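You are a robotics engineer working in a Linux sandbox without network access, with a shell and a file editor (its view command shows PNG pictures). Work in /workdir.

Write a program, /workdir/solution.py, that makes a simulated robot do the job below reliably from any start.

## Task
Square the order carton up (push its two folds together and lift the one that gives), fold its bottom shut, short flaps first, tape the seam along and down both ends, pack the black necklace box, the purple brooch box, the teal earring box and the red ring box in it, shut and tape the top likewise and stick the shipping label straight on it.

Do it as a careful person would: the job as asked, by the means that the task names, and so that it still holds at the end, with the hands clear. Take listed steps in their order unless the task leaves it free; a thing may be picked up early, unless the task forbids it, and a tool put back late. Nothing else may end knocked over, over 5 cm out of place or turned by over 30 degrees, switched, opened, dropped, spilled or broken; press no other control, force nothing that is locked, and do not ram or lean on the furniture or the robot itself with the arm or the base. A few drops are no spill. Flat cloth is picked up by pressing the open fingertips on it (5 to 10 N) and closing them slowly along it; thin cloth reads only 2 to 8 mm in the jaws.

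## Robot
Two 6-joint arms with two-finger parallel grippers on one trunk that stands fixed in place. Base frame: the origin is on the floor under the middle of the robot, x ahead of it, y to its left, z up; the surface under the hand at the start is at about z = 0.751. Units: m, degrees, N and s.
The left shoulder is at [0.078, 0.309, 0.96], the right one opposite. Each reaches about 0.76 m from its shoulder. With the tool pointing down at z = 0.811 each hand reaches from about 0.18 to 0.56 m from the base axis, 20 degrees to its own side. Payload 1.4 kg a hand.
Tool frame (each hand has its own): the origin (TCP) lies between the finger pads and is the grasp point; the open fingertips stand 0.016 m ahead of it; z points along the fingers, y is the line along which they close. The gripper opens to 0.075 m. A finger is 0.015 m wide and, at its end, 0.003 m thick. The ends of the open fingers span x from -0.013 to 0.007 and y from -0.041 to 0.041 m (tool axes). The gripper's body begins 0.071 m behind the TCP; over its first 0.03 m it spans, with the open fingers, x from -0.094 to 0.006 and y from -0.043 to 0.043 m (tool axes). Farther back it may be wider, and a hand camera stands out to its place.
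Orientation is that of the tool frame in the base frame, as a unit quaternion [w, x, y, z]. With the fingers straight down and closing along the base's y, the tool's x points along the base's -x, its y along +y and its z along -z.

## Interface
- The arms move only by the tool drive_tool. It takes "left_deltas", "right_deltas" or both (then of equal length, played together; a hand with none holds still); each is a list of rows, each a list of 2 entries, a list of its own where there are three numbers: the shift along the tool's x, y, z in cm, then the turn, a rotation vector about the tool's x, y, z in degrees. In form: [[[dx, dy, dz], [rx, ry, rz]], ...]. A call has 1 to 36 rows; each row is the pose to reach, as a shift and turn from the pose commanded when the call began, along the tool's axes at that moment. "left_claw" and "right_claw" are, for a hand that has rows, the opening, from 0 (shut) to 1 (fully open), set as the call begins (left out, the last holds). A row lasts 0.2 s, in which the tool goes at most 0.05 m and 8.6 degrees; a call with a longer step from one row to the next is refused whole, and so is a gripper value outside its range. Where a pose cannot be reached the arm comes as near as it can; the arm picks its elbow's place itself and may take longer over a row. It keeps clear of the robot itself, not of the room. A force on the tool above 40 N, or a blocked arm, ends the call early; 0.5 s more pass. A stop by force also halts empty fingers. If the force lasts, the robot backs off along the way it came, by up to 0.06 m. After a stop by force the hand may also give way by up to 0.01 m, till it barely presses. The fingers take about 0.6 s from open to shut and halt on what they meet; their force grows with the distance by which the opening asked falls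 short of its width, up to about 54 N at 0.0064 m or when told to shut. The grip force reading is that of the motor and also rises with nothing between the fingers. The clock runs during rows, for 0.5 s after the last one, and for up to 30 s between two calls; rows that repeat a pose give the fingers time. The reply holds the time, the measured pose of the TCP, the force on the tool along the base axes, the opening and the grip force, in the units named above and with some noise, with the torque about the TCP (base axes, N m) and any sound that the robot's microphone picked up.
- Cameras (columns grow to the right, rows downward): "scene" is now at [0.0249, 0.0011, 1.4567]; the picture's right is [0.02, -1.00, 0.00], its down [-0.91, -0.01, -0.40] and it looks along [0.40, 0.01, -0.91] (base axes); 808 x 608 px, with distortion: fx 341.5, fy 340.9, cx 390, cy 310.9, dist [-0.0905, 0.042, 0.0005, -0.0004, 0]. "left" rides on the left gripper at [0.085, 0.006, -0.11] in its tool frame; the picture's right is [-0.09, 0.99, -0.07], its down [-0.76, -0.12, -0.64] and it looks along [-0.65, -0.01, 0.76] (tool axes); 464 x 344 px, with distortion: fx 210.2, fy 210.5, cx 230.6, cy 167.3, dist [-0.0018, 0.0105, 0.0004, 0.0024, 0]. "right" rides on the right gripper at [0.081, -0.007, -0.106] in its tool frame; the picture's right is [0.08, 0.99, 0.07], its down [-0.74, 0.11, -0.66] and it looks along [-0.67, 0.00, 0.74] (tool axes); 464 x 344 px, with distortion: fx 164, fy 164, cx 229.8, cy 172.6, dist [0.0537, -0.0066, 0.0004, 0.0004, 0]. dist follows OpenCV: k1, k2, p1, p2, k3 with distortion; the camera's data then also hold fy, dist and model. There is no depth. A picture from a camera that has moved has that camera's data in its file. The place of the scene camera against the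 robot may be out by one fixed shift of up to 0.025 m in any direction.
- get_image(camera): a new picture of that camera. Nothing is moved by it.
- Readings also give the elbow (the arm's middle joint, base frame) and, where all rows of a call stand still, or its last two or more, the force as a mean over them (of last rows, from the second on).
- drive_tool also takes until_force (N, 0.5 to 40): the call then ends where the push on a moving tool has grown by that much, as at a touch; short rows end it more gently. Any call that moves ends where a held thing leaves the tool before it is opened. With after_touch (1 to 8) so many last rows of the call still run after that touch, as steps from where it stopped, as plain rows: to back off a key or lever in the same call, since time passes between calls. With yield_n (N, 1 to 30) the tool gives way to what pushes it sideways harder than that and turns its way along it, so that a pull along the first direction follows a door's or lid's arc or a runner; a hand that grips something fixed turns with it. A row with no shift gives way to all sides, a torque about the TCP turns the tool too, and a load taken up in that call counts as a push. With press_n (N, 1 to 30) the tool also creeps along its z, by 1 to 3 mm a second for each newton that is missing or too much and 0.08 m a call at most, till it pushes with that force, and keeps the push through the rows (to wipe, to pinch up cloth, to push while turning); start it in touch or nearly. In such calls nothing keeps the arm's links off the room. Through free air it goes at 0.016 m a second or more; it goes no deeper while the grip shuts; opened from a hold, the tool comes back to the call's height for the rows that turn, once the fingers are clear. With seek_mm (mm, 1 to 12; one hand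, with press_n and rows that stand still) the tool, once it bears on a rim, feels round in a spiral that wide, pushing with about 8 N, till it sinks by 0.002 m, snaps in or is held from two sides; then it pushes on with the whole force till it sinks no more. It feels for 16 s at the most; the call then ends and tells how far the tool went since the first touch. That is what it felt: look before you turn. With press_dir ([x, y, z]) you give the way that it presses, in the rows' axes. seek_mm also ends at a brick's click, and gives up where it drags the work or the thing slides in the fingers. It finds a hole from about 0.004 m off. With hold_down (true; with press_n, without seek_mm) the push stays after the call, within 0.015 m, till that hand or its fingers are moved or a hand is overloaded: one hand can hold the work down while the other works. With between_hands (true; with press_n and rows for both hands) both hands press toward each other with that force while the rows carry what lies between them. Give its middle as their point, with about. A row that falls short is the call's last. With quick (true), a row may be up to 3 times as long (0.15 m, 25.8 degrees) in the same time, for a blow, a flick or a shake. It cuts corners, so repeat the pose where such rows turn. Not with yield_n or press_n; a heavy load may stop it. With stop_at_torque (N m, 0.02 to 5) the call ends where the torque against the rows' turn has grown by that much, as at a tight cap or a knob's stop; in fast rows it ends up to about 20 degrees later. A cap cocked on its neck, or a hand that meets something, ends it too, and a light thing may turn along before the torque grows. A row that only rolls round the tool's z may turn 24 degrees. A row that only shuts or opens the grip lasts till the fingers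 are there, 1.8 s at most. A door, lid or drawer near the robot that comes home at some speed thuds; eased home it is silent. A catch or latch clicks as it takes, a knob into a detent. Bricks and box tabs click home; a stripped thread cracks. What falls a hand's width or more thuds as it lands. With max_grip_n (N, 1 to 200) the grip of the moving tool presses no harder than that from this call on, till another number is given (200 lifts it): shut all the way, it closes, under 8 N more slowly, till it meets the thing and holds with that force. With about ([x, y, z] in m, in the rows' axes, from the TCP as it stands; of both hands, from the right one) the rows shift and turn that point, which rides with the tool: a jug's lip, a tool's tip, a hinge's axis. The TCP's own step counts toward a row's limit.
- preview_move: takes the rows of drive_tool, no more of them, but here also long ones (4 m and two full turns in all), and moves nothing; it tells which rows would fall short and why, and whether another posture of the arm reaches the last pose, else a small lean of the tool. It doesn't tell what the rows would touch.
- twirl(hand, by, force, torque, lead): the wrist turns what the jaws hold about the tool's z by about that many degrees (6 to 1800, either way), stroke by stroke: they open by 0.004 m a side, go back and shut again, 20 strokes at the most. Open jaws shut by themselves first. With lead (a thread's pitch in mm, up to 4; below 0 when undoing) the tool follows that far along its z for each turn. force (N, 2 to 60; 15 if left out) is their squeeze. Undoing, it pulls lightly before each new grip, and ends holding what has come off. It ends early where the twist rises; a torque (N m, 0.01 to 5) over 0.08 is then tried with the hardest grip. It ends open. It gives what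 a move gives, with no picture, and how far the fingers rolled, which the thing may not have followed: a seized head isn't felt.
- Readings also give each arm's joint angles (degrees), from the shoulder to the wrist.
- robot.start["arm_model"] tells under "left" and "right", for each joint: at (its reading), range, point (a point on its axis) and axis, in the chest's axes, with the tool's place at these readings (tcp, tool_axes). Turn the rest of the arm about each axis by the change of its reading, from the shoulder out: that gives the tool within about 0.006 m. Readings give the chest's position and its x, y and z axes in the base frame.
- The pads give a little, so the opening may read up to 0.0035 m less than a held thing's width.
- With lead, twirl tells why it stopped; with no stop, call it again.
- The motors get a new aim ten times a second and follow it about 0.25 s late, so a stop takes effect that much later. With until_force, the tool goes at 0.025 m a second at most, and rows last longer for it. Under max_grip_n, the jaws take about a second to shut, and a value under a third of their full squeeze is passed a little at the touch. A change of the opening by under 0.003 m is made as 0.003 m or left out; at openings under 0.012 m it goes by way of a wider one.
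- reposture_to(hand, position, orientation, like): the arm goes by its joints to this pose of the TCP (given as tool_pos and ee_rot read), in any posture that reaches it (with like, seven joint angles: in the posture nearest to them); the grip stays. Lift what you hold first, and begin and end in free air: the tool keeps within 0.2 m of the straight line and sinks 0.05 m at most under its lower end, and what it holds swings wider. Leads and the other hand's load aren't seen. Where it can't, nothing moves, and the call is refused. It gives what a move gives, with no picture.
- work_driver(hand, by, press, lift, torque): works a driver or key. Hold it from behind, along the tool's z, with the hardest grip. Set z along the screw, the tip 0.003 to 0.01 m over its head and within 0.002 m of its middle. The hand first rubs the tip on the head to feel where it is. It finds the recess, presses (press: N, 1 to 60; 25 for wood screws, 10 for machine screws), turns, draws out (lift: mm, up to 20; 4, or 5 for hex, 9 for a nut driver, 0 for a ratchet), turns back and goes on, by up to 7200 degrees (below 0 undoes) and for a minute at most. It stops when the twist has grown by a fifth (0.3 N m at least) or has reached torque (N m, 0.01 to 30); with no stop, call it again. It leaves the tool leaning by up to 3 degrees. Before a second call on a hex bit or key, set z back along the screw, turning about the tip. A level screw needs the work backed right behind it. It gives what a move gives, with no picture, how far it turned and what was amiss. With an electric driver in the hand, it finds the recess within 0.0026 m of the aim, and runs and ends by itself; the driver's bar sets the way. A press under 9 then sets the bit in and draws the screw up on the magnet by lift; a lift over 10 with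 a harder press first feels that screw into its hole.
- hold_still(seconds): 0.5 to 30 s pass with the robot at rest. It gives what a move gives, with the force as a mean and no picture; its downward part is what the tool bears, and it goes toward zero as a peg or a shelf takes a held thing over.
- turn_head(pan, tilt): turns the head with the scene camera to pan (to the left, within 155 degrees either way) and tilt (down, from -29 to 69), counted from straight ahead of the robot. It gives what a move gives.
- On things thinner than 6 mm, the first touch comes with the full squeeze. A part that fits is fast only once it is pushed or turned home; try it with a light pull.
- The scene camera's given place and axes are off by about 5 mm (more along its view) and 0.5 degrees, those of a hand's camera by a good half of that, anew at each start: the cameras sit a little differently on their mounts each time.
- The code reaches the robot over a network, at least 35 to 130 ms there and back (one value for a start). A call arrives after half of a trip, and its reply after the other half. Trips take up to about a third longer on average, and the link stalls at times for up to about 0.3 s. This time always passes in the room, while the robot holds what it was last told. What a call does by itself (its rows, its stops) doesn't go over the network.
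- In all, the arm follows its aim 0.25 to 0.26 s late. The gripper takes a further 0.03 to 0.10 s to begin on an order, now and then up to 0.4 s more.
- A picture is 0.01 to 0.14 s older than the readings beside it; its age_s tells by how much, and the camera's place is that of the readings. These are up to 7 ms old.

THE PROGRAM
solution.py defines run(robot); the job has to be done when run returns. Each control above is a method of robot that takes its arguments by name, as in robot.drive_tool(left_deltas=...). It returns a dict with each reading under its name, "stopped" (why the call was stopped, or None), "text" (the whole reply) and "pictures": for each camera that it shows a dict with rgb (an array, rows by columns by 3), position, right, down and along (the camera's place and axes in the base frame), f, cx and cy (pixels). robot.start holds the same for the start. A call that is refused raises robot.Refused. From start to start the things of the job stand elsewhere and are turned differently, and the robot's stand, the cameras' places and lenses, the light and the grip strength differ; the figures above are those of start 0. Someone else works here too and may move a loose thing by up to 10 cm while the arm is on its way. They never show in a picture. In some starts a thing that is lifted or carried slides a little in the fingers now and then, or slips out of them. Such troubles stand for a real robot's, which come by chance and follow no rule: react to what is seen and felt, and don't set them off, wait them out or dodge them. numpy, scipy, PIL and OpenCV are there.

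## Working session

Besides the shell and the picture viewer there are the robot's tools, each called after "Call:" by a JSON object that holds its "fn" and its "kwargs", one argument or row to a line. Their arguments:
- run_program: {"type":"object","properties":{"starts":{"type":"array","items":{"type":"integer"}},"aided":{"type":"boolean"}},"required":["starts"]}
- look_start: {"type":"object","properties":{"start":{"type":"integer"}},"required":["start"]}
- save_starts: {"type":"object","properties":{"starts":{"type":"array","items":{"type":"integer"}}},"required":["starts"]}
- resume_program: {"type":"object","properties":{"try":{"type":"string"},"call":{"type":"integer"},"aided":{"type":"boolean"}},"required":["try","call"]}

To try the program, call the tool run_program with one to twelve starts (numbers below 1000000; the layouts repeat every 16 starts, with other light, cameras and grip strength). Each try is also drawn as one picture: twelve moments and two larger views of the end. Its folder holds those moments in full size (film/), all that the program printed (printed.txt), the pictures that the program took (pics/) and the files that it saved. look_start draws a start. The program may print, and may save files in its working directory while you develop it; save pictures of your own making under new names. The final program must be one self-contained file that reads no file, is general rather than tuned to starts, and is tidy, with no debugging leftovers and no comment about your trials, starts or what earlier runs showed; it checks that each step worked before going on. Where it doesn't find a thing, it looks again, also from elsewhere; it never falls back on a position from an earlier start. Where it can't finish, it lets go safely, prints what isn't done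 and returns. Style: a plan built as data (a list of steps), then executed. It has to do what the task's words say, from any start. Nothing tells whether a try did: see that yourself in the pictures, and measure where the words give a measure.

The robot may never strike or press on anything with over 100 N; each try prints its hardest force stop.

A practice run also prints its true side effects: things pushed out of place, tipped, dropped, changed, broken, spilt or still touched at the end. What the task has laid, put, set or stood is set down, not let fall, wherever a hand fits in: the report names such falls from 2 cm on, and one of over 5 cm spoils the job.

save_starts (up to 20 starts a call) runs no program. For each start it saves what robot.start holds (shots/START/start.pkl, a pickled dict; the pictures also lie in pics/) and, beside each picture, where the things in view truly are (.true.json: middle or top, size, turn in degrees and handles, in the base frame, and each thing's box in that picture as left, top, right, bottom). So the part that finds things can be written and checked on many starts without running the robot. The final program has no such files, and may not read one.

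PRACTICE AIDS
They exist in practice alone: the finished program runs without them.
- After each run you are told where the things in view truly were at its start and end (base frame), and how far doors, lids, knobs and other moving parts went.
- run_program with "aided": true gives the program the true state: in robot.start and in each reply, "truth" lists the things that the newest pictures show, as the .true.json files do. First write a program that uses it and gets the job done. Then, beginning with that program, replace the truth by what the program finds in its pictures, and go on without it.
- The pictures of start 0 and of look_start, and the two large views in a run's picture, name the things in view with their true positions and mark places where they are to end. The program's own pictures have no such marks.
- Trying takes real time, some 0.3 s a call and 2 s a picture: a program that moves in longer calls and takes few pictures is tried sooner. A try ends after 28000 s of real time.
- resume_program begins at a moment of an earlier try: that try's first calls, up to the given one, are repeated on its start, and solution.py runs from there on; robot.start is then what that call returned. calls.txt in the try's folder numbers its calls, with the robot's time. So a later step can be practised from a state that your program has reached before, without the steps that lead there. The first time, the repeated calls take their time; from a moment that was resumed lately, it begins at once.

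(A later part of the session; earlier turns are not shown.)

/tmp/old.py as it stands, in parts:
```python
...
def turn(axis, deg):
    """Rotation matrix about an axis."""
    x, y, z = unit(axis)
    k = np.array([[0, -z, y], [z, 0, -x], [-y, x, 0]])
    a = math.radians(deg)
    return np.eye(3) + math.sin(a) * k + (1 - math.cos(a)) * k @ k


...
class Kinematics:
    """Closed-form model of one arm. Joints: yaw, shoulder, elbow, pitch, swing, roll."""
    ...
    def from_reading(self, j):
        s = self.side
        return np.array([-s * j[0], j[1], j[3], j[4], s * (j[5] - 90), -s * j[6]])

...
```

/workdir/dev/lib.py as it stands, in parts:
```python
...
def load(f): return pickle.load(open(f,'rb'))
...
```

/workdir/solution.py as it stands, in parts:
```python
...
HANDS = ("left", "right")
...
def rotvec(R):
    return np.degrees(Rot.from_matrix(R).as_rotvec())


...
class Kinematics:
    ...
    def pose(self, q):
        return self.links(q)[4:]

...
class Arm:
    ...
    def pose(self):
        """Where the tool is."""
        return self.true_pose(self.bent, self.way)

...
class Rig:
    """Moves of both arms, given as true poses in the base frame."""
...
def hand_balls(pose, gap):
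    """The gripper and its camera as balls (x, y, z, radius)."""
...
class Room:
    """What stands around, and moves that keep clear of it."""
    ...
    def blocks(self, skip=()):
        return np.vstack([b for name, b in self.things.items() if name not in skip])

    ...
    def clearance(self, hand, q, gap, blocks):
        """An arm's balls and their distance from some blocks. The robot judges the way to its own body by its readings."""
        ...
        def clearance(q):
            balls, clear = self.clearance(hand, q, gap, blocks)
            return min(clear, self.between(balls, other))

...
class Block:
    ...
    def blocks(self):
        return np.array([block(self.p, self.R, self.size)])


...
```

Call:
{"fn": "resume_program", "kwargs": {
  "try": "132_start5010",
  "call": 115
}}

```text
start 5010: the program ran to its end; ended at 196 s after 0 calls; force stops 0; side effects: order carton left bottom is still touched; order carton right bottom is still touched; picture: runs/134_start5010/film.png
truly, at the start (base frame, m): order carton middle [0.402, -0.263, 0.756], turned -14.0 degrees; black necklace box middle [0.342, 0.07, 0.769], turned -110.0 degrees; order carton inside top [0.392, -0.304, 0.83], turned -14.0 degrees; purple brooch box middle [0.332, -0.029, 0.771], turned 73.0 degrees; teal earring box middle [0.425, -0.071, 0.77], turned -86.0 degrees; red ring box middle [0.472, 0.055, 0.775], turned -76.0 degrees; shipping label middle [0.575, -0.05, 0.83], turned -101.0 degrees; order carton left bottom flap middle [0.351, -0.333, 0.762], turned to 0.0 degrees (shut 90.0, open 0.0); order carton left wall middle [0.37, -0.255, 0.762], turned to 2.0 degrees (shut 90.0, open 0.0); order carton front bottom flap middle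 [0.381, -0.345, 0.756], turned to 0.0 degrees (shut 90.0, open 0.0); order carton left top flap middle [0.389, -0.177, 0.762], turned to 0.0 degrees (shut 90.0, open 0.0); order carton front top flap middle [0.422, -0.181, 0.756], turned to 0.0 degrees (shut 90.0, open 0.0); flower brooch middle [0.557, 0.351, 0.76], turned 176.0 degrees; bead bracelet middle [0.583, 0.449, 0.761]; order slip middle [0.557, 0.229, 0.755], turned -62.0 degrees; order carton back bottom flap middle [0.522, -0.379, 0.765], turned to 0.0 degrees (shut 90.0, open 0.0)
truly, at the end (base frame, m): order carton middle [0.293, -0.221, 0.876], turned -136.0 degrees; black necklace box middle [0.342, 0.07, 0.769], turned -110.0 degrees; order carton inside top [0.343, -0.271, 0.924], turned -136.0 degrees; purple brooch box middle [0.37, 0.204, 0.771], turned 90.0 degrees; teal earring box middle [0.364, 0.292, 0.77], turned -89.0 degrees; red ring box middle [0.472, 0.055, 0.775], turned -76.0 degrees; shipping label middle [0.575, -0.05, 0.83], turned -101.0 degrees; order carton right bottom flap middle [0.287, -0.293, 0.962], turned to -1.0 degrees (shut 90.0, open 0.0); order carton left bottom flap middle [0.438, -0.148, 0.959], turned to 9.0 degrees (shut 90.0, open 0.0); order carton back bottom flap middle [0.439, -0.222, 0.968], turned to -6.0 degrees (shut 90.0, open 0.0); order carton front bottom flap middle [0.289, -0.215, 0.96], turned to -0.1 degrees (shut 90.0, open 0.0); order carton right wall middle [0.292, -0.298, 0.881], turned to 135.0 degrees (shut 90.0, open 0.0); order carton left wall middle [0.442, -0.148, 0.879], turned to 135.0 degrees (shut 90.0, open 0.0); order carton back wall middle [0.44, -0.225, 0.884], turned to 45.0 degrees (shut 90.0, open 0.0); order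 carton right top flap middle [0.296, -0.302, 0.801], turned to 1.3 degrees (shut 90.0, open 0.0); order carton left top flap middle [0.447, -0.153, 0.799], turned to -0.6 degrees (shut 90.0, open 0.0)
truly, parts that move: order carton left bottom flap turns from 90 (shut) to 0 (open) degrees: 0 at the start, -0.2 to 9 on the way, 9 at the end; order carton left wall turns from 90 (shut) to 0 (open) degrees: 2 at the start, 2 to 135 on the way, 135 at the end; order carton front bottom flap turns from 90 (shut) to 0 (open) degrees: 0 at the start, -0.1 to 0.1 on the way, -0.1 at the end; order carton left top flap turns from 90 (shut) to 0 (open) degrees: 0 at the start, -0.6 to 0 on the way, -0.6 at the end; order carton front top flap turns from 90 (shut) to 0 (open) degrees: 0 at the start, 0 to 3.1 on the way, 0.6 at the end; order carton back bottom flap turns from 90 (shut) to 0 (open) degrees: 0 at the start, -24.4 to 0.3 on the way, -6 at the end; order carton back top flap turns from 90 (shut) to 0 (open) degrees: 0 at the start, -1.7 to 0.5 on the way, -0.6 at the end; order carton back wall turns from 90 (shut) to 0 (open) degrees: 178 at the start, 45 to 178 on the way, 45 at the end
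STOPPED: None
clock: 196.1 | left_tool_pos: [0.4394, -0.153, 0.9948] | left_wrist_force: [-6.4, 15.7, -3.2] | left_finger_gap: 0.0022 | left_grasp_force: 54.1 | left_joint angles: [61.9, 50.4, 0.0, 46.6, 40.4, 145.6, 39.5] | right_tool_pos: [0.2889, -0.2888, 0.9856] | right_wrist_force: [5.3, -3.3, 3.0] | right_finger_gap: 0.0022 | right_grasp_force: 53.7 | right_joint angles: [6.8, -54.8, 0.0, 148.9, 29.3, 96.4, 3.2] | right hand out of reach, approached as far as the arm can: row 14 (row 14: the arm would meet the robot's body; short by 0.009 m and 1.0 degrees) | left joints allow a turn about the tool's z of: [30.0, -70.0] | right joints allow a turn about the tool's z of: [120.0, -130.0]
```

Call:
{"fn": "resume_program", "kwargs": {
  "try": "132_start5183",
  "call": 244
}}

```text
start 5183: the program ran to its end; ended at 403 s after 0 calls; force stops 0; side effects: none; picture: runs/135_start5183/film.png
truly, at the start (base frame, m): order carton middle [0.456, -0.072, 0.743], turned -88.0 degrees; black necklace box middle [0.349, 0.254, 0.755], turned 80.0 degrees; order carton inside top [0.414, -0.074, 0.817], turned -88.0 degrees; purple brooch box middle [0.334, 0.165, 0.757], turned -141.0 degrees; teal earring box middle [0.449, 0.18, 0.756], turned -123.0 degrees; red ring box middle [0.473, 0.311, 0.761], turned -74.0 degrees; shipping label middle [0.594, 0.181, 0.816], turned -79.0 degrees; order carton left bottom flap middle [0.374, -0.043, 0.749], turned to 0.0 degrees (shut 90.0, open 0.0); order carton front bottom flap middle [0.372, -0.075, 0.743], turned to 0.0 degrees (shut 90.0, open 0.0); order carton left wall middle [0.454, -0.04, 0.749], turned to 2.0 degrees (shut 90.0, open 0.0); order carton back bottom flap middle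 [0.377, -0.22, 0.751], turned to 0.0 degrees (shut 90.0, open 0.0); order carton back wall middle [0.461, -0.217, 0.751], turned to 178.0 degrees (shut 90.0, open 0.0); order carton left top flap middle [0.535, -0.037, 0.749], turned to 0.0 degrees (shut 90.0, open 0.0); order carton front top flap middle [0.54, -0.069, 0.743], turned to 0.0 degrees (shut 90.0, open 0.0); order carton back top flap middle [0.545, -0.214, 0.751], turned to 0.0 degrees (shut 90.0, open 0.0); label feeder middle [0.62, 0.186, 0.779], turned -79.0 degrees
truly, at the end (base frame, m): order carton middle [0.342, -0.257, 0.79], turned 114.0 degrees; black necklace box middle [0.425, -0.046, 0.755], turned 38.0 degrees; order carton inside top [0.41, -0.227, 0.748], turned 114.0 degrees; purple brooch box middle [0.334, 0.165, 0.757], turned -141.0 degrees; teal earring box middle [0.449, 0.18, 0.756], turned -123.0 degrees; red ring box middle [0.473, 0.311, 0.761], turned -74.0 degrees; shipping label middle [0.594, 0.181, 0.816], turned -79.0 degrees; order carton right wall middle [0.366, -0.127, 0.79], turned to 87.3 degrees (shut 90.0, open 0.0); order carton right top flap middle [0.366, -0.127, 0.871], turned to 1.1 degrees (shut 90.0, open 0.0); order carton right bottom flap middle [0.382, -0.16, 0.746], turned to 90.0 degrees (shut 90.0, open 0.0); order carton back wall middle [0.475, -0.192, 0.79], turned to 92.7 degrees (shut 90.0, open 0.0); order carton back top flap middle [0.475, -0.192, 0.874], turned to 0.7 degrees (shut 90.0, open 0.0); order carton back bottom flap middle [0.441, -0.206, 0.743], turned to 90.3 degrees (shut 90.0, open 0.0); order carton front bottom flap middle [0.376, -0.242, 0.743], turned to 90.3 degrees (shut 90.0, open 0.0); order carton front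 top flap middle [0.342, -0.257, 0.874], turned to -0.9 degrees (shut 90.0, open 0.0); order carton left bottom flap middle [0.435, -0.289, 0.746], turned to 90.0 degrees (shut 90.0, open 0.0)
truly, parts that move: order carton left bottom flap turns from 90 (shut) to 0 (open) degrees: 0 at the start, 0 to 162.2 on the way, 90 at the end; order carton front bottom flap turns from 90 (shut) to 0 (open) degrees: 0 at the start, -5.6 to 90.4 on the way, 90.3 at the end; order carton left wall turns from 90 (shut) to 0 (open) degrees: 2 at the start, 2 to 135 on the way, 87.3 at the end; order carton back bottom flap turns from 90 (shut) to 0 (open) degrees: 0 at the start, -10.4 to 90.3 on the way, 90.3 at the end; order carton back wall turns from 90 (shut) to 0 (open) degrees: 178 at the start, 45 to 178 on the way, 92.7 at the end; order carton left top flap turns from 90 (shut) to 0 (open) degrees: 0 at the start, -0.8 to 0 on the way, -0.8 at the end; order carton front top flap turns from 90 (shut) to 0 (open) degrees: 0 at the start, -1.3 to 4 on the way, -0.9 at the end; order carton back top flap turns from 90 (shut) to 0 (open) degrees: 0 at the start, -0.9 to 5.8 on the way, 0.7 at the end
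STOPPED: stopped in row 4 (right hand): the held thing left the tool; the commanded pose is now the measured one
clock: 402.6 | left_tool_pos: [0.3194, 0.4226, 1.0176] | left_wrist_force: [0.0, 0.3, -0.7] | left_finger_gap: 0.0603 | left_grasp_force: 0.1 | left_joint angles: [-25.2, -0.5, 0.0, 95.7, 69.7, 90.2, 0.0] | right_tool_pos: [0.4204, -0.0454, 0.8205] | right_wrist_force: [2.7, 3.1, -0.6] | right_finger_gap: 0.0142 | right_grasp_force: 0.0 | right_joint angles: [46.6, 46.7, 0.0, 80.0, 54.3, 105.6, -80.0] | right joints allow a turn about the tool's z of: [200.0, -30.0] | stopped in row 4 (right hand): the held thing left the tool; the commanded pose is now the measured one
```

```bash
cd /workdir && cp dev/final_130.txt solution.py
```

```text
(no output)
```

```bash
cd /workdir; cat dev/kin.py; sed -n '150,347p' dev/room.py; grep -h "robot's body" runs/*/printed.txt | cut -c1-260 | sort | uniq -c | sort -rn | head -20
```

```text
import math
from collections import namedtuple
from contextlib import suppress
from functools import cached_property, partial
from itertools import pairwise, product

import cv2
import numpy as np
from scipy.optimize import least_squares
from scipy.sparse import csr_matrix
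from scipy.spatial.distance import cdist
from scipy.spatial.transform import Rotation as Rot

X, Y, Z = np.eye(3)
LEVEL, NONE = X + Y, np.zeros(3)
HANDS = ("left", "right")
FULL_GAP = 0.075
TIP = np.array([0.0, 0.0, 0.015])


def cross(a, b):
    return np.array([a[1] * b[2] - a[2] * b[1], a[2] * b[0] - a[0] * b[2], a[0] * b[1] - a[1] * b[0]])


def unit(v):
    v = np.asarray(v, float)
    return v / np.linalg.norm(v)


def turn(axis, deg):
    """Rotation matrix about an axis."""
    x, y, z = unit(axis)
    k = np.array([[0, -z, y], [z, 0, -x], [-y, x, 0]])
    a = math.radians(deg)
    return np.eye(3) + math.sin(a) * k + (1 - math.cos(a)) * k @ k


def frame(z, x=None, y=None):
    """Tool axes (as columns) from the fingers' direction and one more axis."""
    z = unit(z)
    if x is None:
        x = cross(y, z)
    x = unit(np.asarray(x, float) - np.dot(x, z) * z)
    return np.column_stack([x, cross(z, x), z])


def from_quat(q):
    return Rot.from_quat([q[1], q[2], q[3], q[0]]).as_matrix()


def to_quat(R):
    x, y, z, w = Rot.from_matrix(R).as_quat()
    return [float(w), float(x), float(y), float(z)]


def rotvec(R):
    return np.degrees(Rot.from_matrix(R).as_rotvec())


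def from_rotvec(v):
    return Rot.from_rotvec(np.radians(v)).as_matrix()


class Kinematics:
    """Closed-form model of one arm. Joints: yaw, shoulder, elbow, pitch, swing, roll."""

    UPPER, FORE, BEND = 0.264, math.hypot(0.245, 0.06), math.degrees(math.atan2(0.06, 0.245))
    OUT, WRIST, TOOL = 0.02, 0.074, np.array([0.044, 0.0, 0.1663])
    R0 = np.array([[0.0, 0, 1], [0, 1, 0], [-1, 0, 0]])
    LOW = np.array([-148.0, -88, 2, -88, -88, -118])
    HIGH = np.array([148.0, 118, 175, 88, 88, 118])
    MASS = np.array([0.0, 1.2, 0.85, 0.45, 0.35, 0.55])

    def __init__(self, hand):
        self.side = 1 if hand == "left" else -1
        self.base = np.array([0.06, 0.3 * self.side, 0.96])

    def from_reading(self, j):
        s = self.side
        return np.array([-s * j[0], j[1], j[3], j[4], s * (j[5] - 90), -s * j[6]])

    def links(self, q):
        """Shoulder, elbow, pitch joint, wrist centre, TCP and the tool's axes."""
        A = turn(Z, q[0])
        shoulder = self.base + A[:, 0] * self.OUT
        elbow = shoulder + A @ turn(Y, q[1])[:, 2] * self.UPPER
        pitch = elbow + A @ turn(Y, q[1] + q[2] - self.BEND)[:, 2] * self.FORE
        B = A @ turn(Y, q[1] + q[2] - 90 + q[3])
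        wrist = pitch + B[:, 0] * self.WRIST
        R = B @ turn(Z, q[4]) @ turn(X, q[5]) @ self.R0
        return shoulder, elbow, pitch, wrist, wrist + R @ self.TOOL, R

    def pose(self, q):
        return self.links(q)[4:]

    def joints(self, p, R):
        """Joint angles for a pose. Where the arm is too short, the elbow's is under BEND."""
        w = p - R @ self.TOOL - self.base
        yaw = math.atan2(w[1], w[0])
        c, s = math.cos(yaw), math.sin(yaw)
        M = np.array([[c, s, 0], [-s, c, 0], [0, 0, 1]]) @ R @ self.R0.T
        swing = math.asin(max(-1, min(1, M[1, 0])))
        phi = math.atan2(-M[2, 0], M[0, 0])
        roll = math.atan2(-M[1, 2], M[1, 1])
        r = math.hypot(w[0], w[1]) - self.OUT - self.WRIST * math.cos(phi)
        h = w[2] + self.WRIST * math.sin(phi)
        k = (r * r + h * h - self.UPPER ** 2 - self.FORE ** 2) / (2 * self.UPPER * self.FORE)
        e = math.acos(max(k, -1)) if k < 1 else 2 * (1 - k)
        shoulder = math.atan2(r, h) - math.atan2(self.FORE * math.sin(e), self.UPPER + self.FORE * k)
        q = np.degrees([yaw, shoulder, e, phi, swing, roll])
        q[2] += self.BEND
        q[3] = (q[3] - q[1] - q[2] + 270) % 360 - 180
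        return q

    def margin(self, p, R, zero=0.0):
        """Degrees that the tightest joint has to spare; below zero the pose is out of reach."""
        q = self.joints(p, R)
        return float(min((q - zero - self.LOW).min(), (self.HIGH - q + zero).min(), (q[2] - self.BEND) / 2 - 4))

    def axes(self, q):
        """A point on each joint's axis, and its direction."""
        shoulder, elbow, pitch, wrist, _, R = self.links(q)
        across = turn(Z, q[0])[:, 1]
        return (np.array([self.base, shoulder, elbow, pitch, wrist, wrist]),
                np.array([Z, across, across, across, cross(wrist - pitch, across) / self.WRIST, R[:, 2]]))

    def jacobian(self, q, point):
        """Motion (m, rad) of a point on the tool per radian of each joint."""
        origins, axes = self.axes(q)
        return np.vstack([np.cross(axes, point - origins).T, axes.T])

    def weight(self, q):
        """Rough torque of the arm's own weight about each joint."""
        origins, axes = self.axes(q)
        middles = np.vstack([origins[:1], (origins[1:4] + origins[2:5]) / 2, origins[5] + np.outer([0.03, 0.08], axes[5])])
        carried = np.cumsum(self.MASS[::-1])[::-1, None]
        moment = np.cumsum((self.MASS[:, None] * middles)[::-1], 0)[::-1] - carried * origins
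        return 9.81 * (axes[:, 1] * moment[:, 0] - axes[:, 0] * moment[:, 1])
            arm = self.rig.arm[hand]
            spare = arm.margin(pose)
            cost += 4 * max(0, 1 - spare / 12) ** 2
            if spare <= 0:
                cost += 8
                continue
            balls, clear = self.clearance(hand, arm.joints(pose), gap[hand] if isinstance(gap, dict) else gap, blocks)
            shapes.append(balls)
            cost += 4 * max(0, 1 - clear / want) ** 2
            if snug is not None:
                behind = np.clip(np.abs((balls[:, :3] - pose[0]) @ pose[1][:, 2] - TIP[2]) / 4 - 0.007, -0.005, 0.012)
                cost += 4 * max(0, (behind + balls[:, 3] - distances(balls[:, :3], snug)).max() / 0.012) ** 2
        if len(shapes) == 2:
            cost += 4 * max(0, 1 - self.between(*shapes) / 0.025) ** 2
        return cost

    def route(self, hand, goal, gap, want=0.03):
        """Joint angles to pass on a clear way to the goal; where no wide way is found, on a narrow one."""
        arm, blocks, other = self.rig.arm[hand], self.blocks(), self.other(hand)

        def clearance(q):
            balls, clear = self.clearance(hand, q, gap, blocks)
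            return min(clear, self.between(balls, other))

        def length(a, b):
            return np.linalg.norm((a - b) * [0.008, 0.008, 0.007, 0.0045, 0.0035, 0.0025])

        ends = [(q, clearance(q) - 0.003) for q in (arm.want, goal)]

        def clear(a, b):
            n = 2 + int(length(a, b) / 0.025)
            for s in sorted(np.arange(1, n + 1), key=lambda i: -(i & -i) - n * (i == n)):
                q = a + (b - a) * s / n
                if clearance(q) < min(want, *(c + 3 * want * length(q, e) for e, c in ends)):
                    return False
            return True

        if clear(arm.want, goal):
            return [goal]
        dice = np.random.default_rng(0)
        trees = [[arm.want]], [[goal]]
        for tree in trees:
            p, R = arm.true_pose(tree[0][0], 0)
            for up in (0.03, 0.07, 0.12):
                if arm.margin((p + up * Z, R)) > 1 and clear(tree[-1][-1], arm.joints((p + up * Z, R))):
                    tree.append(tree[-1] + [arm.joints((p + up * Z, R))])
        found = [a + b[::-1] for a, b in product(*trees) if clear(a[-1], b[-1])]
        for k in range(0 if found else 600):
            q = arm.want + dice.random() * (goal - arm.want) + [0, -8, -4, 0, 0, 0]
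            q = np.clip(q + dice.standard_normal(6) * min(12 + k / 8, 35), arm.kin.LOW + 10, arm.kin.HIGH - 10)
            links = []
            for tree in trees:
                near = min(tree, key=lambda chain: length(chain[-1], q) + 0.05 * len(chain))
                for stop in (q, near[-1] + (q - near[-1]) * min(0.5, 0.08 / length(q, near[-1]))):
                    if stop[2] > 20 and clear(near[-1], stop):
                        tree.append(near + [stop])
                        links += [tree[-1]] if stop is q else []
                        break
            if len(links) == 2:
                found.append(links[0] + links[1][-2::-1])
                if len(found) == 5:
                    break
        if not found:
            check(want > 0.01, f"the {hand} arm finds no clear way")
            return self.route(hand, goal, gap, 0.005)
        return min(found, key=lambda chain: sum(map(length, chain, chain[1:])))[1:]

    def go(self, hand, goal, claw=None):
        """Through free air to a pose or to joint angles."""
        arm = self.rig.arm[hand]
        goal = arm.joints(goal) if isinstance(goal, tuple) else np.array(goal, float)
        gap = max(arm.gap, FULL_GAP * (claw or 0))
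        for _ in range(2):
            step = 0.035 if len(self.load[hand]) else 0.05
            if not self.rig.swing({hand: self.route(hand, goal, gap)}, {} if claw is None else {hand: claw}, step):
                return
        raise Trouble(f"the {hand} arm was stopped on its way")


# ---------------------------------------------------------------- the things of the job

LENGTH, WIDTH, DEPTH, FLAP, CARD = 0.21, 0.145, 0.095, 0.073, 0.003
LABEL, FEEDER = (0.114, 0.076, 0.0), (0.118, 0.12, 0.075)
BOXES = {"black necklace box": (0.125, 0.042, 0.028), "purple brooch box": (0.085, 0.054, 0.032),
         "teal earring box": (0.07, 0.05, 0.03), "red ring box": (0.048, 0.048, 0.04)}


class Block:
    """A box, the label or its feeder."""

    def __init__(self, p, R, size):
        self.p, self.R, self.size = np.array(p, float), R, np.array(size)

    def shifted(self, x):
        return Block(self.p + [x[0], x[1], 0], turn(Z, x[2]) @ self.R, self.size)

    def blocks(self):
        return np.array([block(self.p, self.R, self.size)])


class Carton:
    """The carton's place and shape.

    Its x runs along the long walls and its z toward the end being worked on (end 0).
    Sides 0 and 2 are the long ones. Flap angles count inward from straight on.
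    """

    def __init__(self, p, R, skew=90.0, flaps=0.0):
        self.p, self.R, self.skew = np.array(p, float), R, skew
        self.flaps = np.zeros((2, 4)) + flaps

    @property
    def place(self):
        return np.array([*self.p[:2], bearing(self.R[:, 0])])

    @property
    def lid(self):
        """The middle of the shut flaps' upper face."""
        return self.p + (DEPTH / 2 + 0.002) * Z

    def moved(self, x, y, yaw):
        return Carton([x, y, self.p[2]], turn(Z, yaw - bearing(self.R[:, 0])) @ self.R, self.skew, self.flaps)

    def shifted(self, x):
        """Changed in place (x, y, yaw), skew and the angles of four flaps."""
        return self.sheared(max(self.skew + x[3], 1.5)).moved(*self.place + x[:3]).folded(*self.flaps[0] + x[4:])

    def folded(self, *angles):
        return Carton(self.p, self.R, self.skew, [angles, self.flaps[1]])

    def sheared(self, skew):
        """With the walls at another angle, side 0 staying where it is."""
        new = Carton(self.p, self.R, skew, self.flaps)
        return Carton(self.p + self.corners()[0] - new.corners()[0], self.R, skew, self.flaps)

    def corners(self):
        """The middles of the four creases between the walls; 0 and 2 are the two folds."""
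        u, d = self.R[:, 0] * LENGTH / 2, self.R @ turn(Z, self.skew)[:, 0] * WIDTH / 2
        return self.p + np.array([-u - d, u - d, u + d, d - u])

    def side(self, i):
        """The middle of a wall's inner face, the way it runs and the way out."""
        corners = self.corners()
        a, b = corners[i % 4], corners[(i + 1) % 4]
        along = unit(b - a)
        return (a + b) / 2, along, cross(along, self.R[:, 2])

    def hinge(self, i, end=0):
        middle, _, out = self.side(i)
        return middle + out * CARD / 2 + self.R[:, 2] * (1 - 2 * end) * (DEPTH / 2 - 0.0035 * (i % 2))

    def flap(self, i, end=0, angle=None):
        """The way from a flap's hinge to its free edge, and the way its outer face looks."""
        a = math.radians(self.flaps[end, i] if angle is None else angle)
        up, out = self.R[:, 2] * (1 - 2 * end), self.side(i)[2]
        return up * math.cos(a) - out * math.sin(a), up * math.sin(a) + out * math.cos(a)

    def blocks(self):
        """Four walls, the four flaps of end 0, the four of end 1."""
        walls, flaps = [], [[], []]
        for i in range(4):
            middle, along, out = self.side(i)
            span = (LENGTH, WIDTH)[i % 2]
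            walls.append(block(middle + out * CARD / 2, np.c_[along, self.R[:, 2], out], [span, DEPTH - 0.007 * (i % 2), CARD]))
            for end in (0, 1):
                run, face = self.flap(i, end)
                flaps[end].append(block(self.hinge(i, end) + run * FLAP / 2, np.c_[along, run, face], [span - 0.005, FLAP, CARD]))
        return np.array(walls + flaps[0] + flaps[1])


class Gun:
    """The tape gun. Its origin is the middle of the roll; x runs from the handle to the nose, z to the hub."""

    ROLLER, HANDLE = np.array([0.1025, -0.0585, 0]), np.array([-0.125, -0.025, 0])
    HUB, GROOVE, RADIUS, HEIGHT = np.array([0, 0, 0.025]), 0.035, 0.056, 0.058
    RESTS = [np.eye(3), turn(X, 180)] + [turn(X, 90) @ turn(Z, spin) for spin in (7, 158, -126)]

    def __init__(self, p, R):
        self.p, self.R = p, R

    def shifted(self, x):
        return Gun(self.p + [x[0], x[1], 0], turn(Z, x[2]) @ self.R)

    def at(self, local):
        return self.p + local @ self.R.T

    def handle(self):
        return Block(self.at(self.HANDLE), self.R, [0.127, 0.02, 0.031])

    def blocks(self):
        return np.array([block(self.at(self.HANDLE), self.R, [0.135, 0.024, 0.04]),
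                         block(self.at([0.072, -0.035, 0]), self.R @ turn(Z, -38), [0.1, 0.034, 0.058])]
                        + [block(self.p, self.R @ turn(Z, a), [0.105, 0.052, 0.058]) for a in (0, 45, 90, 135)])


def resting_gun(spot, R):
    """The gun with the middle of its roll over a spot of the table."""
    return Gun(spot + (Gun.HEIGHT / 2 * abs(R[2, 2]) + Gun.RADIUS * np.hypot(*R[:2, 2])) * Z, R)
      1 clock: 196.1 | left_tool_pos: [0.4394, -0.153, 0.9948] | left_wrist_force: [-6.4, 15.7, -3.2] | left_finger_gap: 0.0022 | left_grasp_force: 54.1 | left_joint angles: [61.9, 50.4, 0.0, 46.6, 40.4, 145.6, 39.5] | right_tool_pos: [0.2889, -0.2888, 0.9856] | right
```

```bash
cd /workdir && sed -n '1,150p' dev/room.py; sed -n 1,94p dev/rig.py; grep -l "body" runs/*/printed.txt | head -30
```

```text
# ---------------------------------------------------------------- shapes and clearances

TABLE_DEPTH = 0.478


def block(centre, axes, size):
    """A box as one row of numbers: middle, axes, half sizes."""
    return np.r_[centre, np.ravel(axes), np.asarray(size) / 2]


def distances(points, blocks):
    """Distance of each point from the nearest block; below zero inside one."""
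    axes = blocks[:, 3:12].reshape(-1, 3, 3)
    over = np.abs(points @ axes - np.einsum("ni,nij->nj", blocks[:, :3], axes)[:, None]) - blocks[:, None, 12:]
    outside = np.maximum(over, 0)
    return (np.sqrt(np.einsum("nmi,nmi->nm", outside, outside)) + np.minimum(over.max(2), 0)).min(0)


def skin(sections, spacing=0.011):
    """Points on a body given by its sections (z, x from, x to, y from, y to)."""
    points = []
    for a, b in zip(sections, sections[1:]):
        for z, x0, x1, y0, y1 in np.linspace(a, b, math.ceil(np.abs(np.subtract(a, b)).max() / spacing) + 1):
            xs, ys = (np.linspace(lo, hi, math.ceil((hi - lo) / spacing) + 1) for lo, hi in ((x0, x1), (y0, y1)))
            points += [(x, y, z) for x in xs for y in ys if x in (x0, x1) or y in (y0, y1)]
    return np.unique(np.round(points, 5), axis=0)


FINGER = skin([(0.015, -0.008, 0.007, 0, 0.003), (0, -0.02, 0.007, 0, 0.006), (-0.02, -0.04, 0.007, 0, 0.012),
               (-0.038, -0.06, 0.007, 0, 0.021), (-0.052, -0.095, 0.007, 0, 0.03)])
PALM = skin([(-0.057, -0.095, 0.007, -0.045, 0.045), (-0.085, -0.095, 0.007, -0.045, 0.045)], 0.016)
KNOBS = np.array([(-0.044, 0, z, 0.031) for z in (-0.1, -0.125, -0.15, -0.175)]
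                 + [(x, 0, -0.122, 0.012) for x in (0, 0.02, 0.04, 0.06)] + [(0.095, 0, -0.123, 0.021)])


def hand_balls(pose, gap):
    """The gripper and its camera as balls (x, y, z, radius)."""
    finger = FINGER + [0, gap / 2, 0]
    points = np.vstack([finger, finger * [1, -1, 1], PALM])
    balls = np.vstack([np.c_[points, np.zeros(len(points))], KNOBS])
    balls[:, :3] = balls[:, :3] @ pose[1].T + pose[0]
    return balls


def link_balls(kin, q):
    """Upper arm, forearm and wrist as balls."""
    shoulder, elbow, pitch, wrist, _, _ = kin.links(q)
    across = turn(Z, q[0])[:, 1]
    corner = elbow + 0.06 * turn(across, kin.BEND - 90) @ unit(pitch - elbow)
    motor = wrist + 0.063 * cross(wrist - pitch, across) / kin.WRIST
    return np.vstack([np.linspace(np.r_[a, ra], np.r_[b, rb], n) for a, ra, b, rb, n in (
        ((shoulder + elbow) / 2, 0.04, elbow, 0.05, 4), (corner, 0.045, pitch, 0.04, 8), (pitch, 0.042, motor, 0.032, 3),
        (wrist, 0.032, motor, 0.032, 3), (motor, 0.032, motor + (pitch - wrist) * 0.6, 0.036, 2))])


def filled(blocks, spacing=0.025):
    """Points all over some blocks."""
    points = []
    for b in blocks:
        grid = np.meshgrid(*(np.linspace(-h, h, math.ceil(2 * h / spacing) + 1) if h > 0.002 else [0] for h in b[12:]))
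        points.append(b[:3] + np.reshape(grid, (3, -1)).T @ b[3:12].reshape(3, 3).T)
    return np.vstack(points)


def tune(cost, usual, spread, rounds=7, batch=30):
    """The values near the usual ones for which a cost is least, and that cost."""
    usual, spread = np.array(usual, float), np.array(spread, float)
    dice = np.random.default_rng(0)
    tried = [(cost(usual), np.zeros(len(usual)))]
    width = np.full(len(usual), 1.2)
    for k in range(rounds if tried[0][0] > 0.02 else 0):
        for _ in range(batch if k else 2 * batch):
            x = tried[dice.integers(min(len(tried), 4)) if k else 0][1] + width * dice.standard_normal(len(usual))
            if k == 0 or 0.1 * x @ x < tried[3][0]:
                tried.append((cost(usual + x * spread) + 0.1 * x @ x, x))
        tried.sort(key=lambda t: t[0])
        width = 0.4 * width + 0.4 * np.std([x for _, x in tried[:6]], 0)
    total, x = tried[0]
    return usual + x * spread, total - 0.1 * x @ x


class Room:
    """What stands around, and moves that keep clear of it."""

    def __init__(self, rig, level):
        self.rig, self.level = rig, level
        self.things = {"table": [block([0.9, 0, level - 0.1], np.eye(3), [1.6, 3, 0.2])],
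                       "robot": [block([0.035, 0, 0.85], np.eye(3), [0.25, 0.87, 0.106]),
                                 block([-0.04, 0, 1.2], np.eye(3), [0.08, 0.08, 0.62]),
                                 block([0.02, 0, 1.46], np.eye(3), [0.14, 0.16, 0.12])]}
        self.load, self.carried = {h: np.zeros((0, 3)) for h in HANDS}, {}

    def blocks(self, skip=()):
        return np.vstack([b for name, b in self.things.items() if name not in skip])

    def space(self, points, name):
        """How far some points of a thing lie from all other things, taken to reach far down, and its lowest from the table's edge."""
        blocks, (back,) = self.blocks([name, "table"]), self.things["back"]
        blocks[:, [2, 14]] += [-0.1, 0.1]
        normal = back[3:12:3]
        before = ((back[:3] - points * LEVEL - self.level * Z) @ normal - back[12]) / np.hypot(*normal[:2])
        edge = np.where(points[..., 2] < self.level + 0.015, TABLE_DEPTH + 0.025 - before, 1)
        return np.minimum(distances(points.reshape(-1, 3), blocks).reshape(edge.shape), edge)

    def carry(self, hand, name):
        """From now on a thing rides with a hand."""
        p, R = self.rig.arm[hand].pose
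        self.load[hand], self.carried[hand] = (filled(self.things.pop(name)) - p) @ R, name

    def drop(self, hand):
        self.load[hand], self.rig.arm[hand].weight = np.zeros((0, 3)), 0.0
        self.carried.pop(hand, None)

    def balls(self, hand, q, gap=None):
        arm = self.rig.arm[hand]
        p, R = pose = arm.true_pose(q, 0)
        load = self.load[hand] @ R.T + p
        return np.vstack([link_balls(arm.kin, q + arm.zero) + np.r_[arm.shift, 0], np.c_[load, np.zeros(len(load))],
                          hand_balls(pose, arm.gap if gap is None else gap)])

    def clearance(self, hand, q, gap, blocks):
        """An arm's balls and their distance from some blocks. The robot judges the way to its own body by its readings."""
        balls = self.balls(hand, q, gap)
        clear = (distances(balls[:, :3], blocks) - balls[:, 3]).min()
        if clear < 0.04:
            read = hand_balls(self.rig.arm[hand].kin.pose(q), gap)
            clear = min(clear, (distances(read[:, :3], np.array(self.things["robot"])) - read[:, 3]).min())
        return balls, clear

    @staticmethod
    def between(a, b):
        """Clearance between two arms, beyond what the robot itself insists on."""
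        a, b = (s[(s[:, 3] > 0) | (np.arange(len(s)) % 3 == 0)] for s in (a, b))
        ra, rb = (s[:, 3] + 0.03 * (s[:, 3] >= 0.04) for s in (a, b))
        return (cdist(a[:, :3], b[:, :3]) - ra[:, None] - rb).min() - 0.012

    def other(self, hand):
        hand = HANDS[1 - HANDS.index(hand)]
        return self.balls(hand, self.rig.arm[hand].want)

    def squeeze(self, poses, gap, blocks, want=0.02, snug=None):
        """How awkward some hands' poses are: 0 with room and reach to spare, about 4 with none.

        The whole arm should keep `want` from the blocks; `snug` ones may be near the fingertips.
        """
        cost, shapes = 0.0, []
        for hand, pose in poses.items():
            arm = self.rig.arm[hand]


class Trouble(Exception):
    """A step cannot go on."""


def check(fine, otherwise):
    if not fine:
        raise Trouble(otherwise)


def blend(a, b, s):
    return a[0] + s * (b[0] - a[0]), from_rotvec(s * rotvec(b[1] @ a[1].T)) @ a[1]


def apart(a, b):
    return np.linalg.norm(a[0] - b[0]), math.degrees(math.acos(min(1, (np.sum(a[1] * b[1]) - 1) / 2)))


class Arm:
    """One arm: its readings, what they mean in the room, and what to command to get somewhere.

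    The joints have zero errors, sag and play (so the tool is not where it is read), and they
    stick (so the reading trails the command). Both are taken out here.
    """

    USUAL = np.array([0.0, 10, 95, 75, 0, 0])
    SAG = np.array([0.0, 0.045, 0.04, 0.5, 0.45, 0.0])
    PLAY = np.array([0.14, 0.03, 0.03, 0.03, 0.05, 0.05])
    STICK = np.array([0.24, 0.2, 0.21, 0.33, 0.36, 0.42])
    STICK_PER_NM = np.array([0.03, 0.066, 0.07, 0.15, 0.25, 0.2])
    GIVE = np.degrees(1 / np.array([80.0, 80, 80, 10, 10, 10]))
    WRIST_TORQUE = 3.6

    def __init__(self, hand, start):
        self.hand = hand
        self.kin = Kinematics(hand)
        self.zero, self.shift = np.zeros(6), np.zeros(3)
        self.stick = np.ones(6)
        self.way = np.zeros(6)
        self.push, self.at = np.zeros(3), TIP
        self.weight, self.weight_at = 0.0, TIP
        self.read(start)
        model = start.get("arm_model")
        self.want = self.kin.from_reading(model[hand]["at"]) if model else self.q
        self.sent = self.kin.pose(self.want)
        self.claw = self.gap / FULL_GAP

    def read(self, reply):
        h = self.hand
        self.q = self.kin.from_reading(reply[h + "_joint angles"])
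        self.gap = reply[h + "_finger_gap"]

    def set_errors(self, zero, shift):
        """The joints' zero errors, and by how much the tool is misplaced in the usual posture."""
        self.zero = zero
        self.shift = shift + self.kin.pose(self.USUAL)[0] - self.kin.pose(self.USUAL + zero)[0]

    def true_pose(self, q, way):
        p, R = self.kin.pose(q + self.zero + self.SAG * self.kin.weight(q) - self.PLAY * way)
        return p + self.shift, R

    @property
    def pose(self):
        """Where the tool is."""
        return self.true_pose(self.bent, self.way)

    @property
    def bent(self):
        return self.q - self.SAG * self.strain(self.q, self.push)

    def strain(self, q, push):
        """Joint torques that bear the load and make the point `at` of the tool exert a force."""
        return self.levers(q, self.at) @ push + self.levers(q, self.weight_at)[:, 2] * self.weight

    def levers(self, q, point):
        p, R = self.kin.pose(q + self.zero)
        return self.kin.jacobian(q + self.zero, p + R @ point)[:3].T

    @property
    def felt(self):
        """The force that the point `at` exerts, judged by how far the joints give."""
        lag = self.lag(self.q)
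        torque = (self.kin.joints(*self.sent) - self.q - 0.7 * self.way * lag) / self.GIVE - self.strain(self.q, np.zeros(3))
        trust = self.GIVE / lag
        return np.linalg.lstsq(self.levers(self.q, self.at) * trust[:, None], torque * trust, rcond=None)[0]

    @property
    def aim(self):
        """Where the tool was told to be."""
        return self.true_pose(self.want, 0)

    def joints(self, pose):
        """The reading at which the tool truly has this pose."""
runs/134_start5010/printed.txt
```

```bash
cd /workdir && cp dev/final_130.txt solution.py && cat >> solution.py <<'E'


def run(robot):
    import pickle
    rig = Rig(robot)
    room = Room(rig, 0.6)
    dice = np.random.default_rng(1)
    out = []
    for hand in HANDS:
        arm = rig.arm[hand]
        n = 0
        while n < 300:
            q = dice.uniform([-70, -75, 110, -10, -50, -110], [70, 20, 170, 85, 50, 110])
            balls, clear = room.clearance(hand, q, arm.gap, room.blocks())
            hb = hand_balls(arm.kin.pose(q), arm.gap)
            d = (np.linalg.norm(hb[:, :3] - arm.kin.base, axis=1) - hb[:, 3]).min()
            if clear < 0.004 or not 0.03 < d < 0.11:
                continue
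            n += 1
            (p0, R0), (p, R) = arm.sent, arm.kin.pose(q)
            try:
                r = robot.preview_move(**{hand + "_deltas": [[(100 * R0.T @ (p - p0)).tolist(), rotvec(R0.T @ R).tolist()]]})
                out.append((hand, q, clear, d, r["text"]))
            except robot.Refused as e:
                out.append((hand, q, clear, d, "REFUSED " + str(e)))
    pickle.dump(out, open("prev.pkl", "wb"))
    for o in out[:6]:
        print(o[1].round(), round(o[2], 3), round(o[3], 3), o[4][:300])
E
```

```text
(no output)
```

Call:
{"fn": "run_program", "kwargs": {
  "starts": [0],
  "aided": true
}}

```text
start 0: the program ran to its end; ended at 39 s after 600 calls; force stops 0; side effects: none; picture: runs/136_start0/film.png
truly, at the start (base frame, m): black necklace box middle [0.35, 0.165, 0.765], turned 89.0 degrees; order carton inside top [0.371, -0.175, 0.827], turned -122.0 degrees; purple brooch box middle [0.334, 0.034, 0.767], turned 172.0 degrees; teal earring box middle [0.469, 0.064, 0.766], turned -102.0 degrees; red ring box middle [0.47, 0.169, 0.771], turned -96.0 degrees; shipping label middle [0.589, 0.061, 0.826], turned -97.0 degrees; order carton front bottom flap middle [0.335, -0.153, 0.753], turned to 0.0 degrees (shut 90.0, open 0.0); order carton back bottom flap middle [0.259, -0.276, 0.761], turned to 0.0 degrees (shut 90.0, open 0.0); order carton left bottom flap middle [0.355, -0.127, 0.759], turned to 0.0 degrees (shut 90.0, open 0.0); order carton back wall middle [0.331, -0.321, 0.761], turned to 178.0 degrees (shut 90.0, open 0.0); order carton left wall middle [0.424, -0.169, 0.759], turned to 2.0 degrees (shut 90.0, open 0.0); order carton front top flap middle [0.479, -0.241, 0.753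], turned to 0.0 degrees (shut 90.0, open 0.0); order carton left top flap middle [0.493, -0.212, 0.759], turned to 0.0 degrees (shut 90.0, open 0.0); order carton back top flap middle [0.403, -0.365, 0.761], turned to 0.0 degrees (shut 90.0, open 0.0); red tape gun middle [0.433, -0.507, 0.78], turned 7.0 degrees; order slip middle [0.59, 0.346, 0.752], turned -51.0 degrees
truly, at the end (base frame, m): black necklace box middle [0.35, 0.165, 0.765], turned 89.0 degrees; order carton inside top [0.371, -0.175, 0.827], turned -122.0 degrees; purple brooch box middle [0.334, 0.034, 0.767], turned 172.0 degrees; teal earring box middle [0.469, 0.064, 0.766], turned -102.0 degrees; red ring box middle [0.47, 0.169, 0.771], turned -96.0 degrees; shipping label middle [0.589, 0.061, 0.826], turned -97.0 degrees; order carton front bottom flap middle [0.335, -0.153, 0.753], turned to 0.0 degrees (shut 90.0, open 0.0); order carton back bottom flap middle [0.259, -0.276, 0.761], turned to 0.0 degrees (shut 90.0, open 0.0); order carton left bottom flap middle [0.355, -0.127, 0.759], turned to 0.0 degrees (shut 90.0, open 0.0); order carton back wall middle [0.331, -0.321, 0.761], turned to 178.0 degrees (shut 90.0, open 0.0); order carton left wall middle [0.424, -0.169, 0.759], turned to 2.0 degrees (shut 90.0, open 0.0); order carton front top flap middle [0.479, -0.241, 0.753], turned to 0.0 degrees (shut 90.0, open 0.0); order carton left top flap middle [0.493, -0.212, 0.759], turned to 0.0 degrees (shut 90.0, open 0.0); order carton back top flap middle [0.403, -0.365, 0.761], turned to 0.0 degrees (shut 90.0, open 0.0); red tape gun middle [0.433, -0.507, 0.78], turned 7.0 degrees; order slip middle [0.59, 0.346, 0.752], turned -51.0 degrees
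truly, parts that move: order carton front bottom flap turns from 90 (shut) to 0 (open) degrees: 0 at the start, 0 to 0 on the way, 0 at the end; order carton back bottom flap turns from 90 (shut) to 0 (open) degrees: 0 at the start, 0 to 0 on the way, 0 at the end; order carton left bottom flap turns from 90 (shut) to 0 (open) degrees: 0 at the start, 0 to 0 on the way, 0 at the end; order carton back wall turns from 90 (shut) to 0 (open) degrees: 178 at the start, 178 to 178 on the way, 178 at the end; order carton left wall turns from 90 (shut) to 0 (open) degrees: 2 at the start, 2 to 2 on the way, 2 at the end; order carton front top flap turns from 90 (shut) to 0 (open) degrees: 0 at the start, 0 to 0 on the way, 0 at the end; order carton left top flap turns from 90 (shut) to 0 (open) degrees: 0 at the start, 0 to 0 on the way, 0 at the end; order carton back top flap turns from 90 (shut) to 0 (open) degrees: 0 at the start, 0 to 0 on the way, 0 at the end
[  2. -64. 147.  64.  11.  92.] 0.035 0.065 every row is in reach
[-32. -74. 149.  58.  34. -48.] 0.048 0.057 left hand would fall short: row 1 (row 1: the arm would meet the robot's body; short by 0.064 m and 24.0 degrees; no clear posture reaches the last pose from here; it does with the tool turned by [-6.0, 13.0, -4.0] degrees about the base axes)
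[ 65. -37. 128.  70. -38.  51.] 0.085 0.104 every row is in reach
[-52. -54. 144.  27.  29.  23.] 0.095 0.096 every row is in reach
[ -30.  -66.  154.   52.   11. -103.] 0.026 0.09 every row is in reach
[ -40.  -36.  138.   74.  -18. -105.] 0.043 0.058 every row is in reach
```

```bash
cd /workdir && cp dev/final_130.txt solution.py; ls -t runs | head -2
```

```text
136_start0
135_start5183
```

```bash
cd /workdir && cat > /tmp/pv.py <<'E'
import sys,pickle,re,collections; sys.path.insert(0,'/tmp')
from old import *
out=pickle.load(open('/workdir/runs/136_start0/prev.pkl','rb'))
print(collections.Counter(re.sub(r'[-\d.]+','',o[4]).split(';')[0][-45:] for o in out))
bad=np.array(['body' in o[4] for o in out]); d=np.array([o[3] for o in out]); cl=np.array([o[2] for o in out])
for lo in np.arange(0.03,0.11,0.01):
    m=(d>=lo)&(d<lo+0.01); print(round(lo,2),m.sum(),bad[m].sum(), (bad&m&(cl>0.02)).sum())
H=[]
for h,q,*_ in out:
    k=Kinematics(h); b=hand_balls(k.pose(q),0.075); b[:,:3]=(b[:,:3]-k.base)@turn(Z,q[0]); H.append(b)
H=np.array(H)
def dist(x,H=H):
    a=np.array([x[0],0,x[1]]); P=H[...,:3]-a; P=P.copy(); P[...,2]=np.maximum(P[...,2],0); P[...,1]=np.maximum(np.abs(P[...,1])-x[2],0)
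    return (np.linalg.norm(P,axis=-1)-H[...,3]).min(-1)
res=[]
for x in product(np.arange(-0.02,0.031,0.01),np.arange(-0.06,0.11,0.02),(0,0.02,0.04)):
    e=dist(x); ths=np.arange(0.01,0.1,0.002); err=[((e<t)!=bad).sum() for t in ths]; res.append((min(err),np.round(x,3).tolist(),round(ths[np.argmin(err)],3),round(np.sort(e[bad])[-3],3),round(e[bad].max(),3)))
for r in sorted(res)[:8]: print(r)
k=Kinematics('right'); q=k.from_reading([6.8, -54.8, 0.0, 148.9, 29.3, 96.4, 3.2]); b=hand_balls(k.pose(q),0.002); print(b[-1], (np.linalg.norm(b[:,:3]-k.base,axis=1)-b[:,3]).min()); b[:,:3]=(b[:,:3]-k.base)@turn(Z,q[0]); print(dist(sorted(res)[0][1],b))
e=dist(sorted(res)[0][1])
for i in np.argsort(-e*bad)[:8]: print(out[i][0],out[i][1].round(),round(e[i],3),round(cl[i],3),H[i,-1].round(3),out[i][4][70:115])
E
python3 /tmp/pv.py
```

```text
Counter({'every row is in reach': 443, "w  (row : the arm would meet the robot's body": 132, 'row : joint  at its end ( is at the shoulder)': 22, "he arm can't take that pose from this posture": 3})
0.03 41 41 25
0.04 34 30 20
0.05 46 30 18
0.06 61 20 10
0.07 71 2 1
0.08 97 3 2
0.09 105 3 2
0.1 145 3 0
(np.int64(38), [-0.01, -0.02, 0.0], np.float64(0.074), np.float64(0.111), np.float64(0.115))
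(np.int64(40), [-0.02, -0.02, 0.0], np.float64(0.082), np.float64(0.118), np.float64(0.123))
(np.int64(41), [0.0, -0.02, 0.0], np.float64(0.068), np.float64(0.102), np.float64(0.112))
(np.int64(43), [-0.02, -0.04, 0.0], np.float64(0.09), np.float64(0.124), np.float64(0.131))
(np.int64(43), [0.01, 0.0, 0.02], np.float64(0.048), np.float64(0.082), np.float64(0.087))
(np.int64(44), [0.01, -0.02, 0.0], np.float64(0.06), np.float64(0.094), np.float64(0.11))
(np.int64(45), [0.0, 0.0, 0.0], np.float64(0.058), np.float64(0.099), np.float64(0.103))
(np.int64(46), [-0.01, -0.04, 0.0], np.float64(0.08), np.float64(0.116), np.float64(0.128))
[ 0.13409467 -0.28826008  0.97374583  0.021     ] 0.05526791132298474
0.07046528161625437
left [-58. -70. 168.   5.  -4. -30.] 0.115 0.008 [ 0.105 -0.072 -0.025  0.021] 's body; short by 0.187 m and 41.0 degrees; a
left [-60. -47. 148.  43. -31. -36.] 0.114 0.021 [ 0.029 -0.093  0.071  0.021] 's body; short by 0.163 m and 23.0 degrees; a
right [-61.  16. 133.  45. -36.  -7.] 0.111 0.016 [ 0.112 -0.04   0.01   0.021] t's body; short by 0.146 m and 22.0 degrees; 
left [-33. -32. 155.  30.  12. -44.] 0.108 0.008 [ 0.088 -0.084 -0.027  0.021] 's body; short by 0.102 m and 13.0 degrees; a
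left [-50. -72. 168.  -7. -45.  -9.] 0.108 0.012 [ 0.11  -0.046 -0.022  0.021] 's body; short by 0.181 m and 52.0 degrees; a
right [-61. -42. 150.  13. -36.  -9.] 0.105 0.046 [ 0.105 -0.044  0.011  0.021] t's body; short by 0.129 m and 29.0 degrees; 
left [-57. -24. 128.  81. -18. -25.] 0.102 0.049 [ 0.031 -0.069  0.154  0.021] 's body; short by 0.09 m and 9.0 degrees; ano
right [-50. -34. 157.   7. -49. -30.] 0.096 0.047 [ 0.071 -0.078  0.011  0.021] t's body; short by 0.153 m and 28.0 degrees; 
```

```bash
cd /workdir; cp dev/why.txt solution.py
```

```text
(no output)
```

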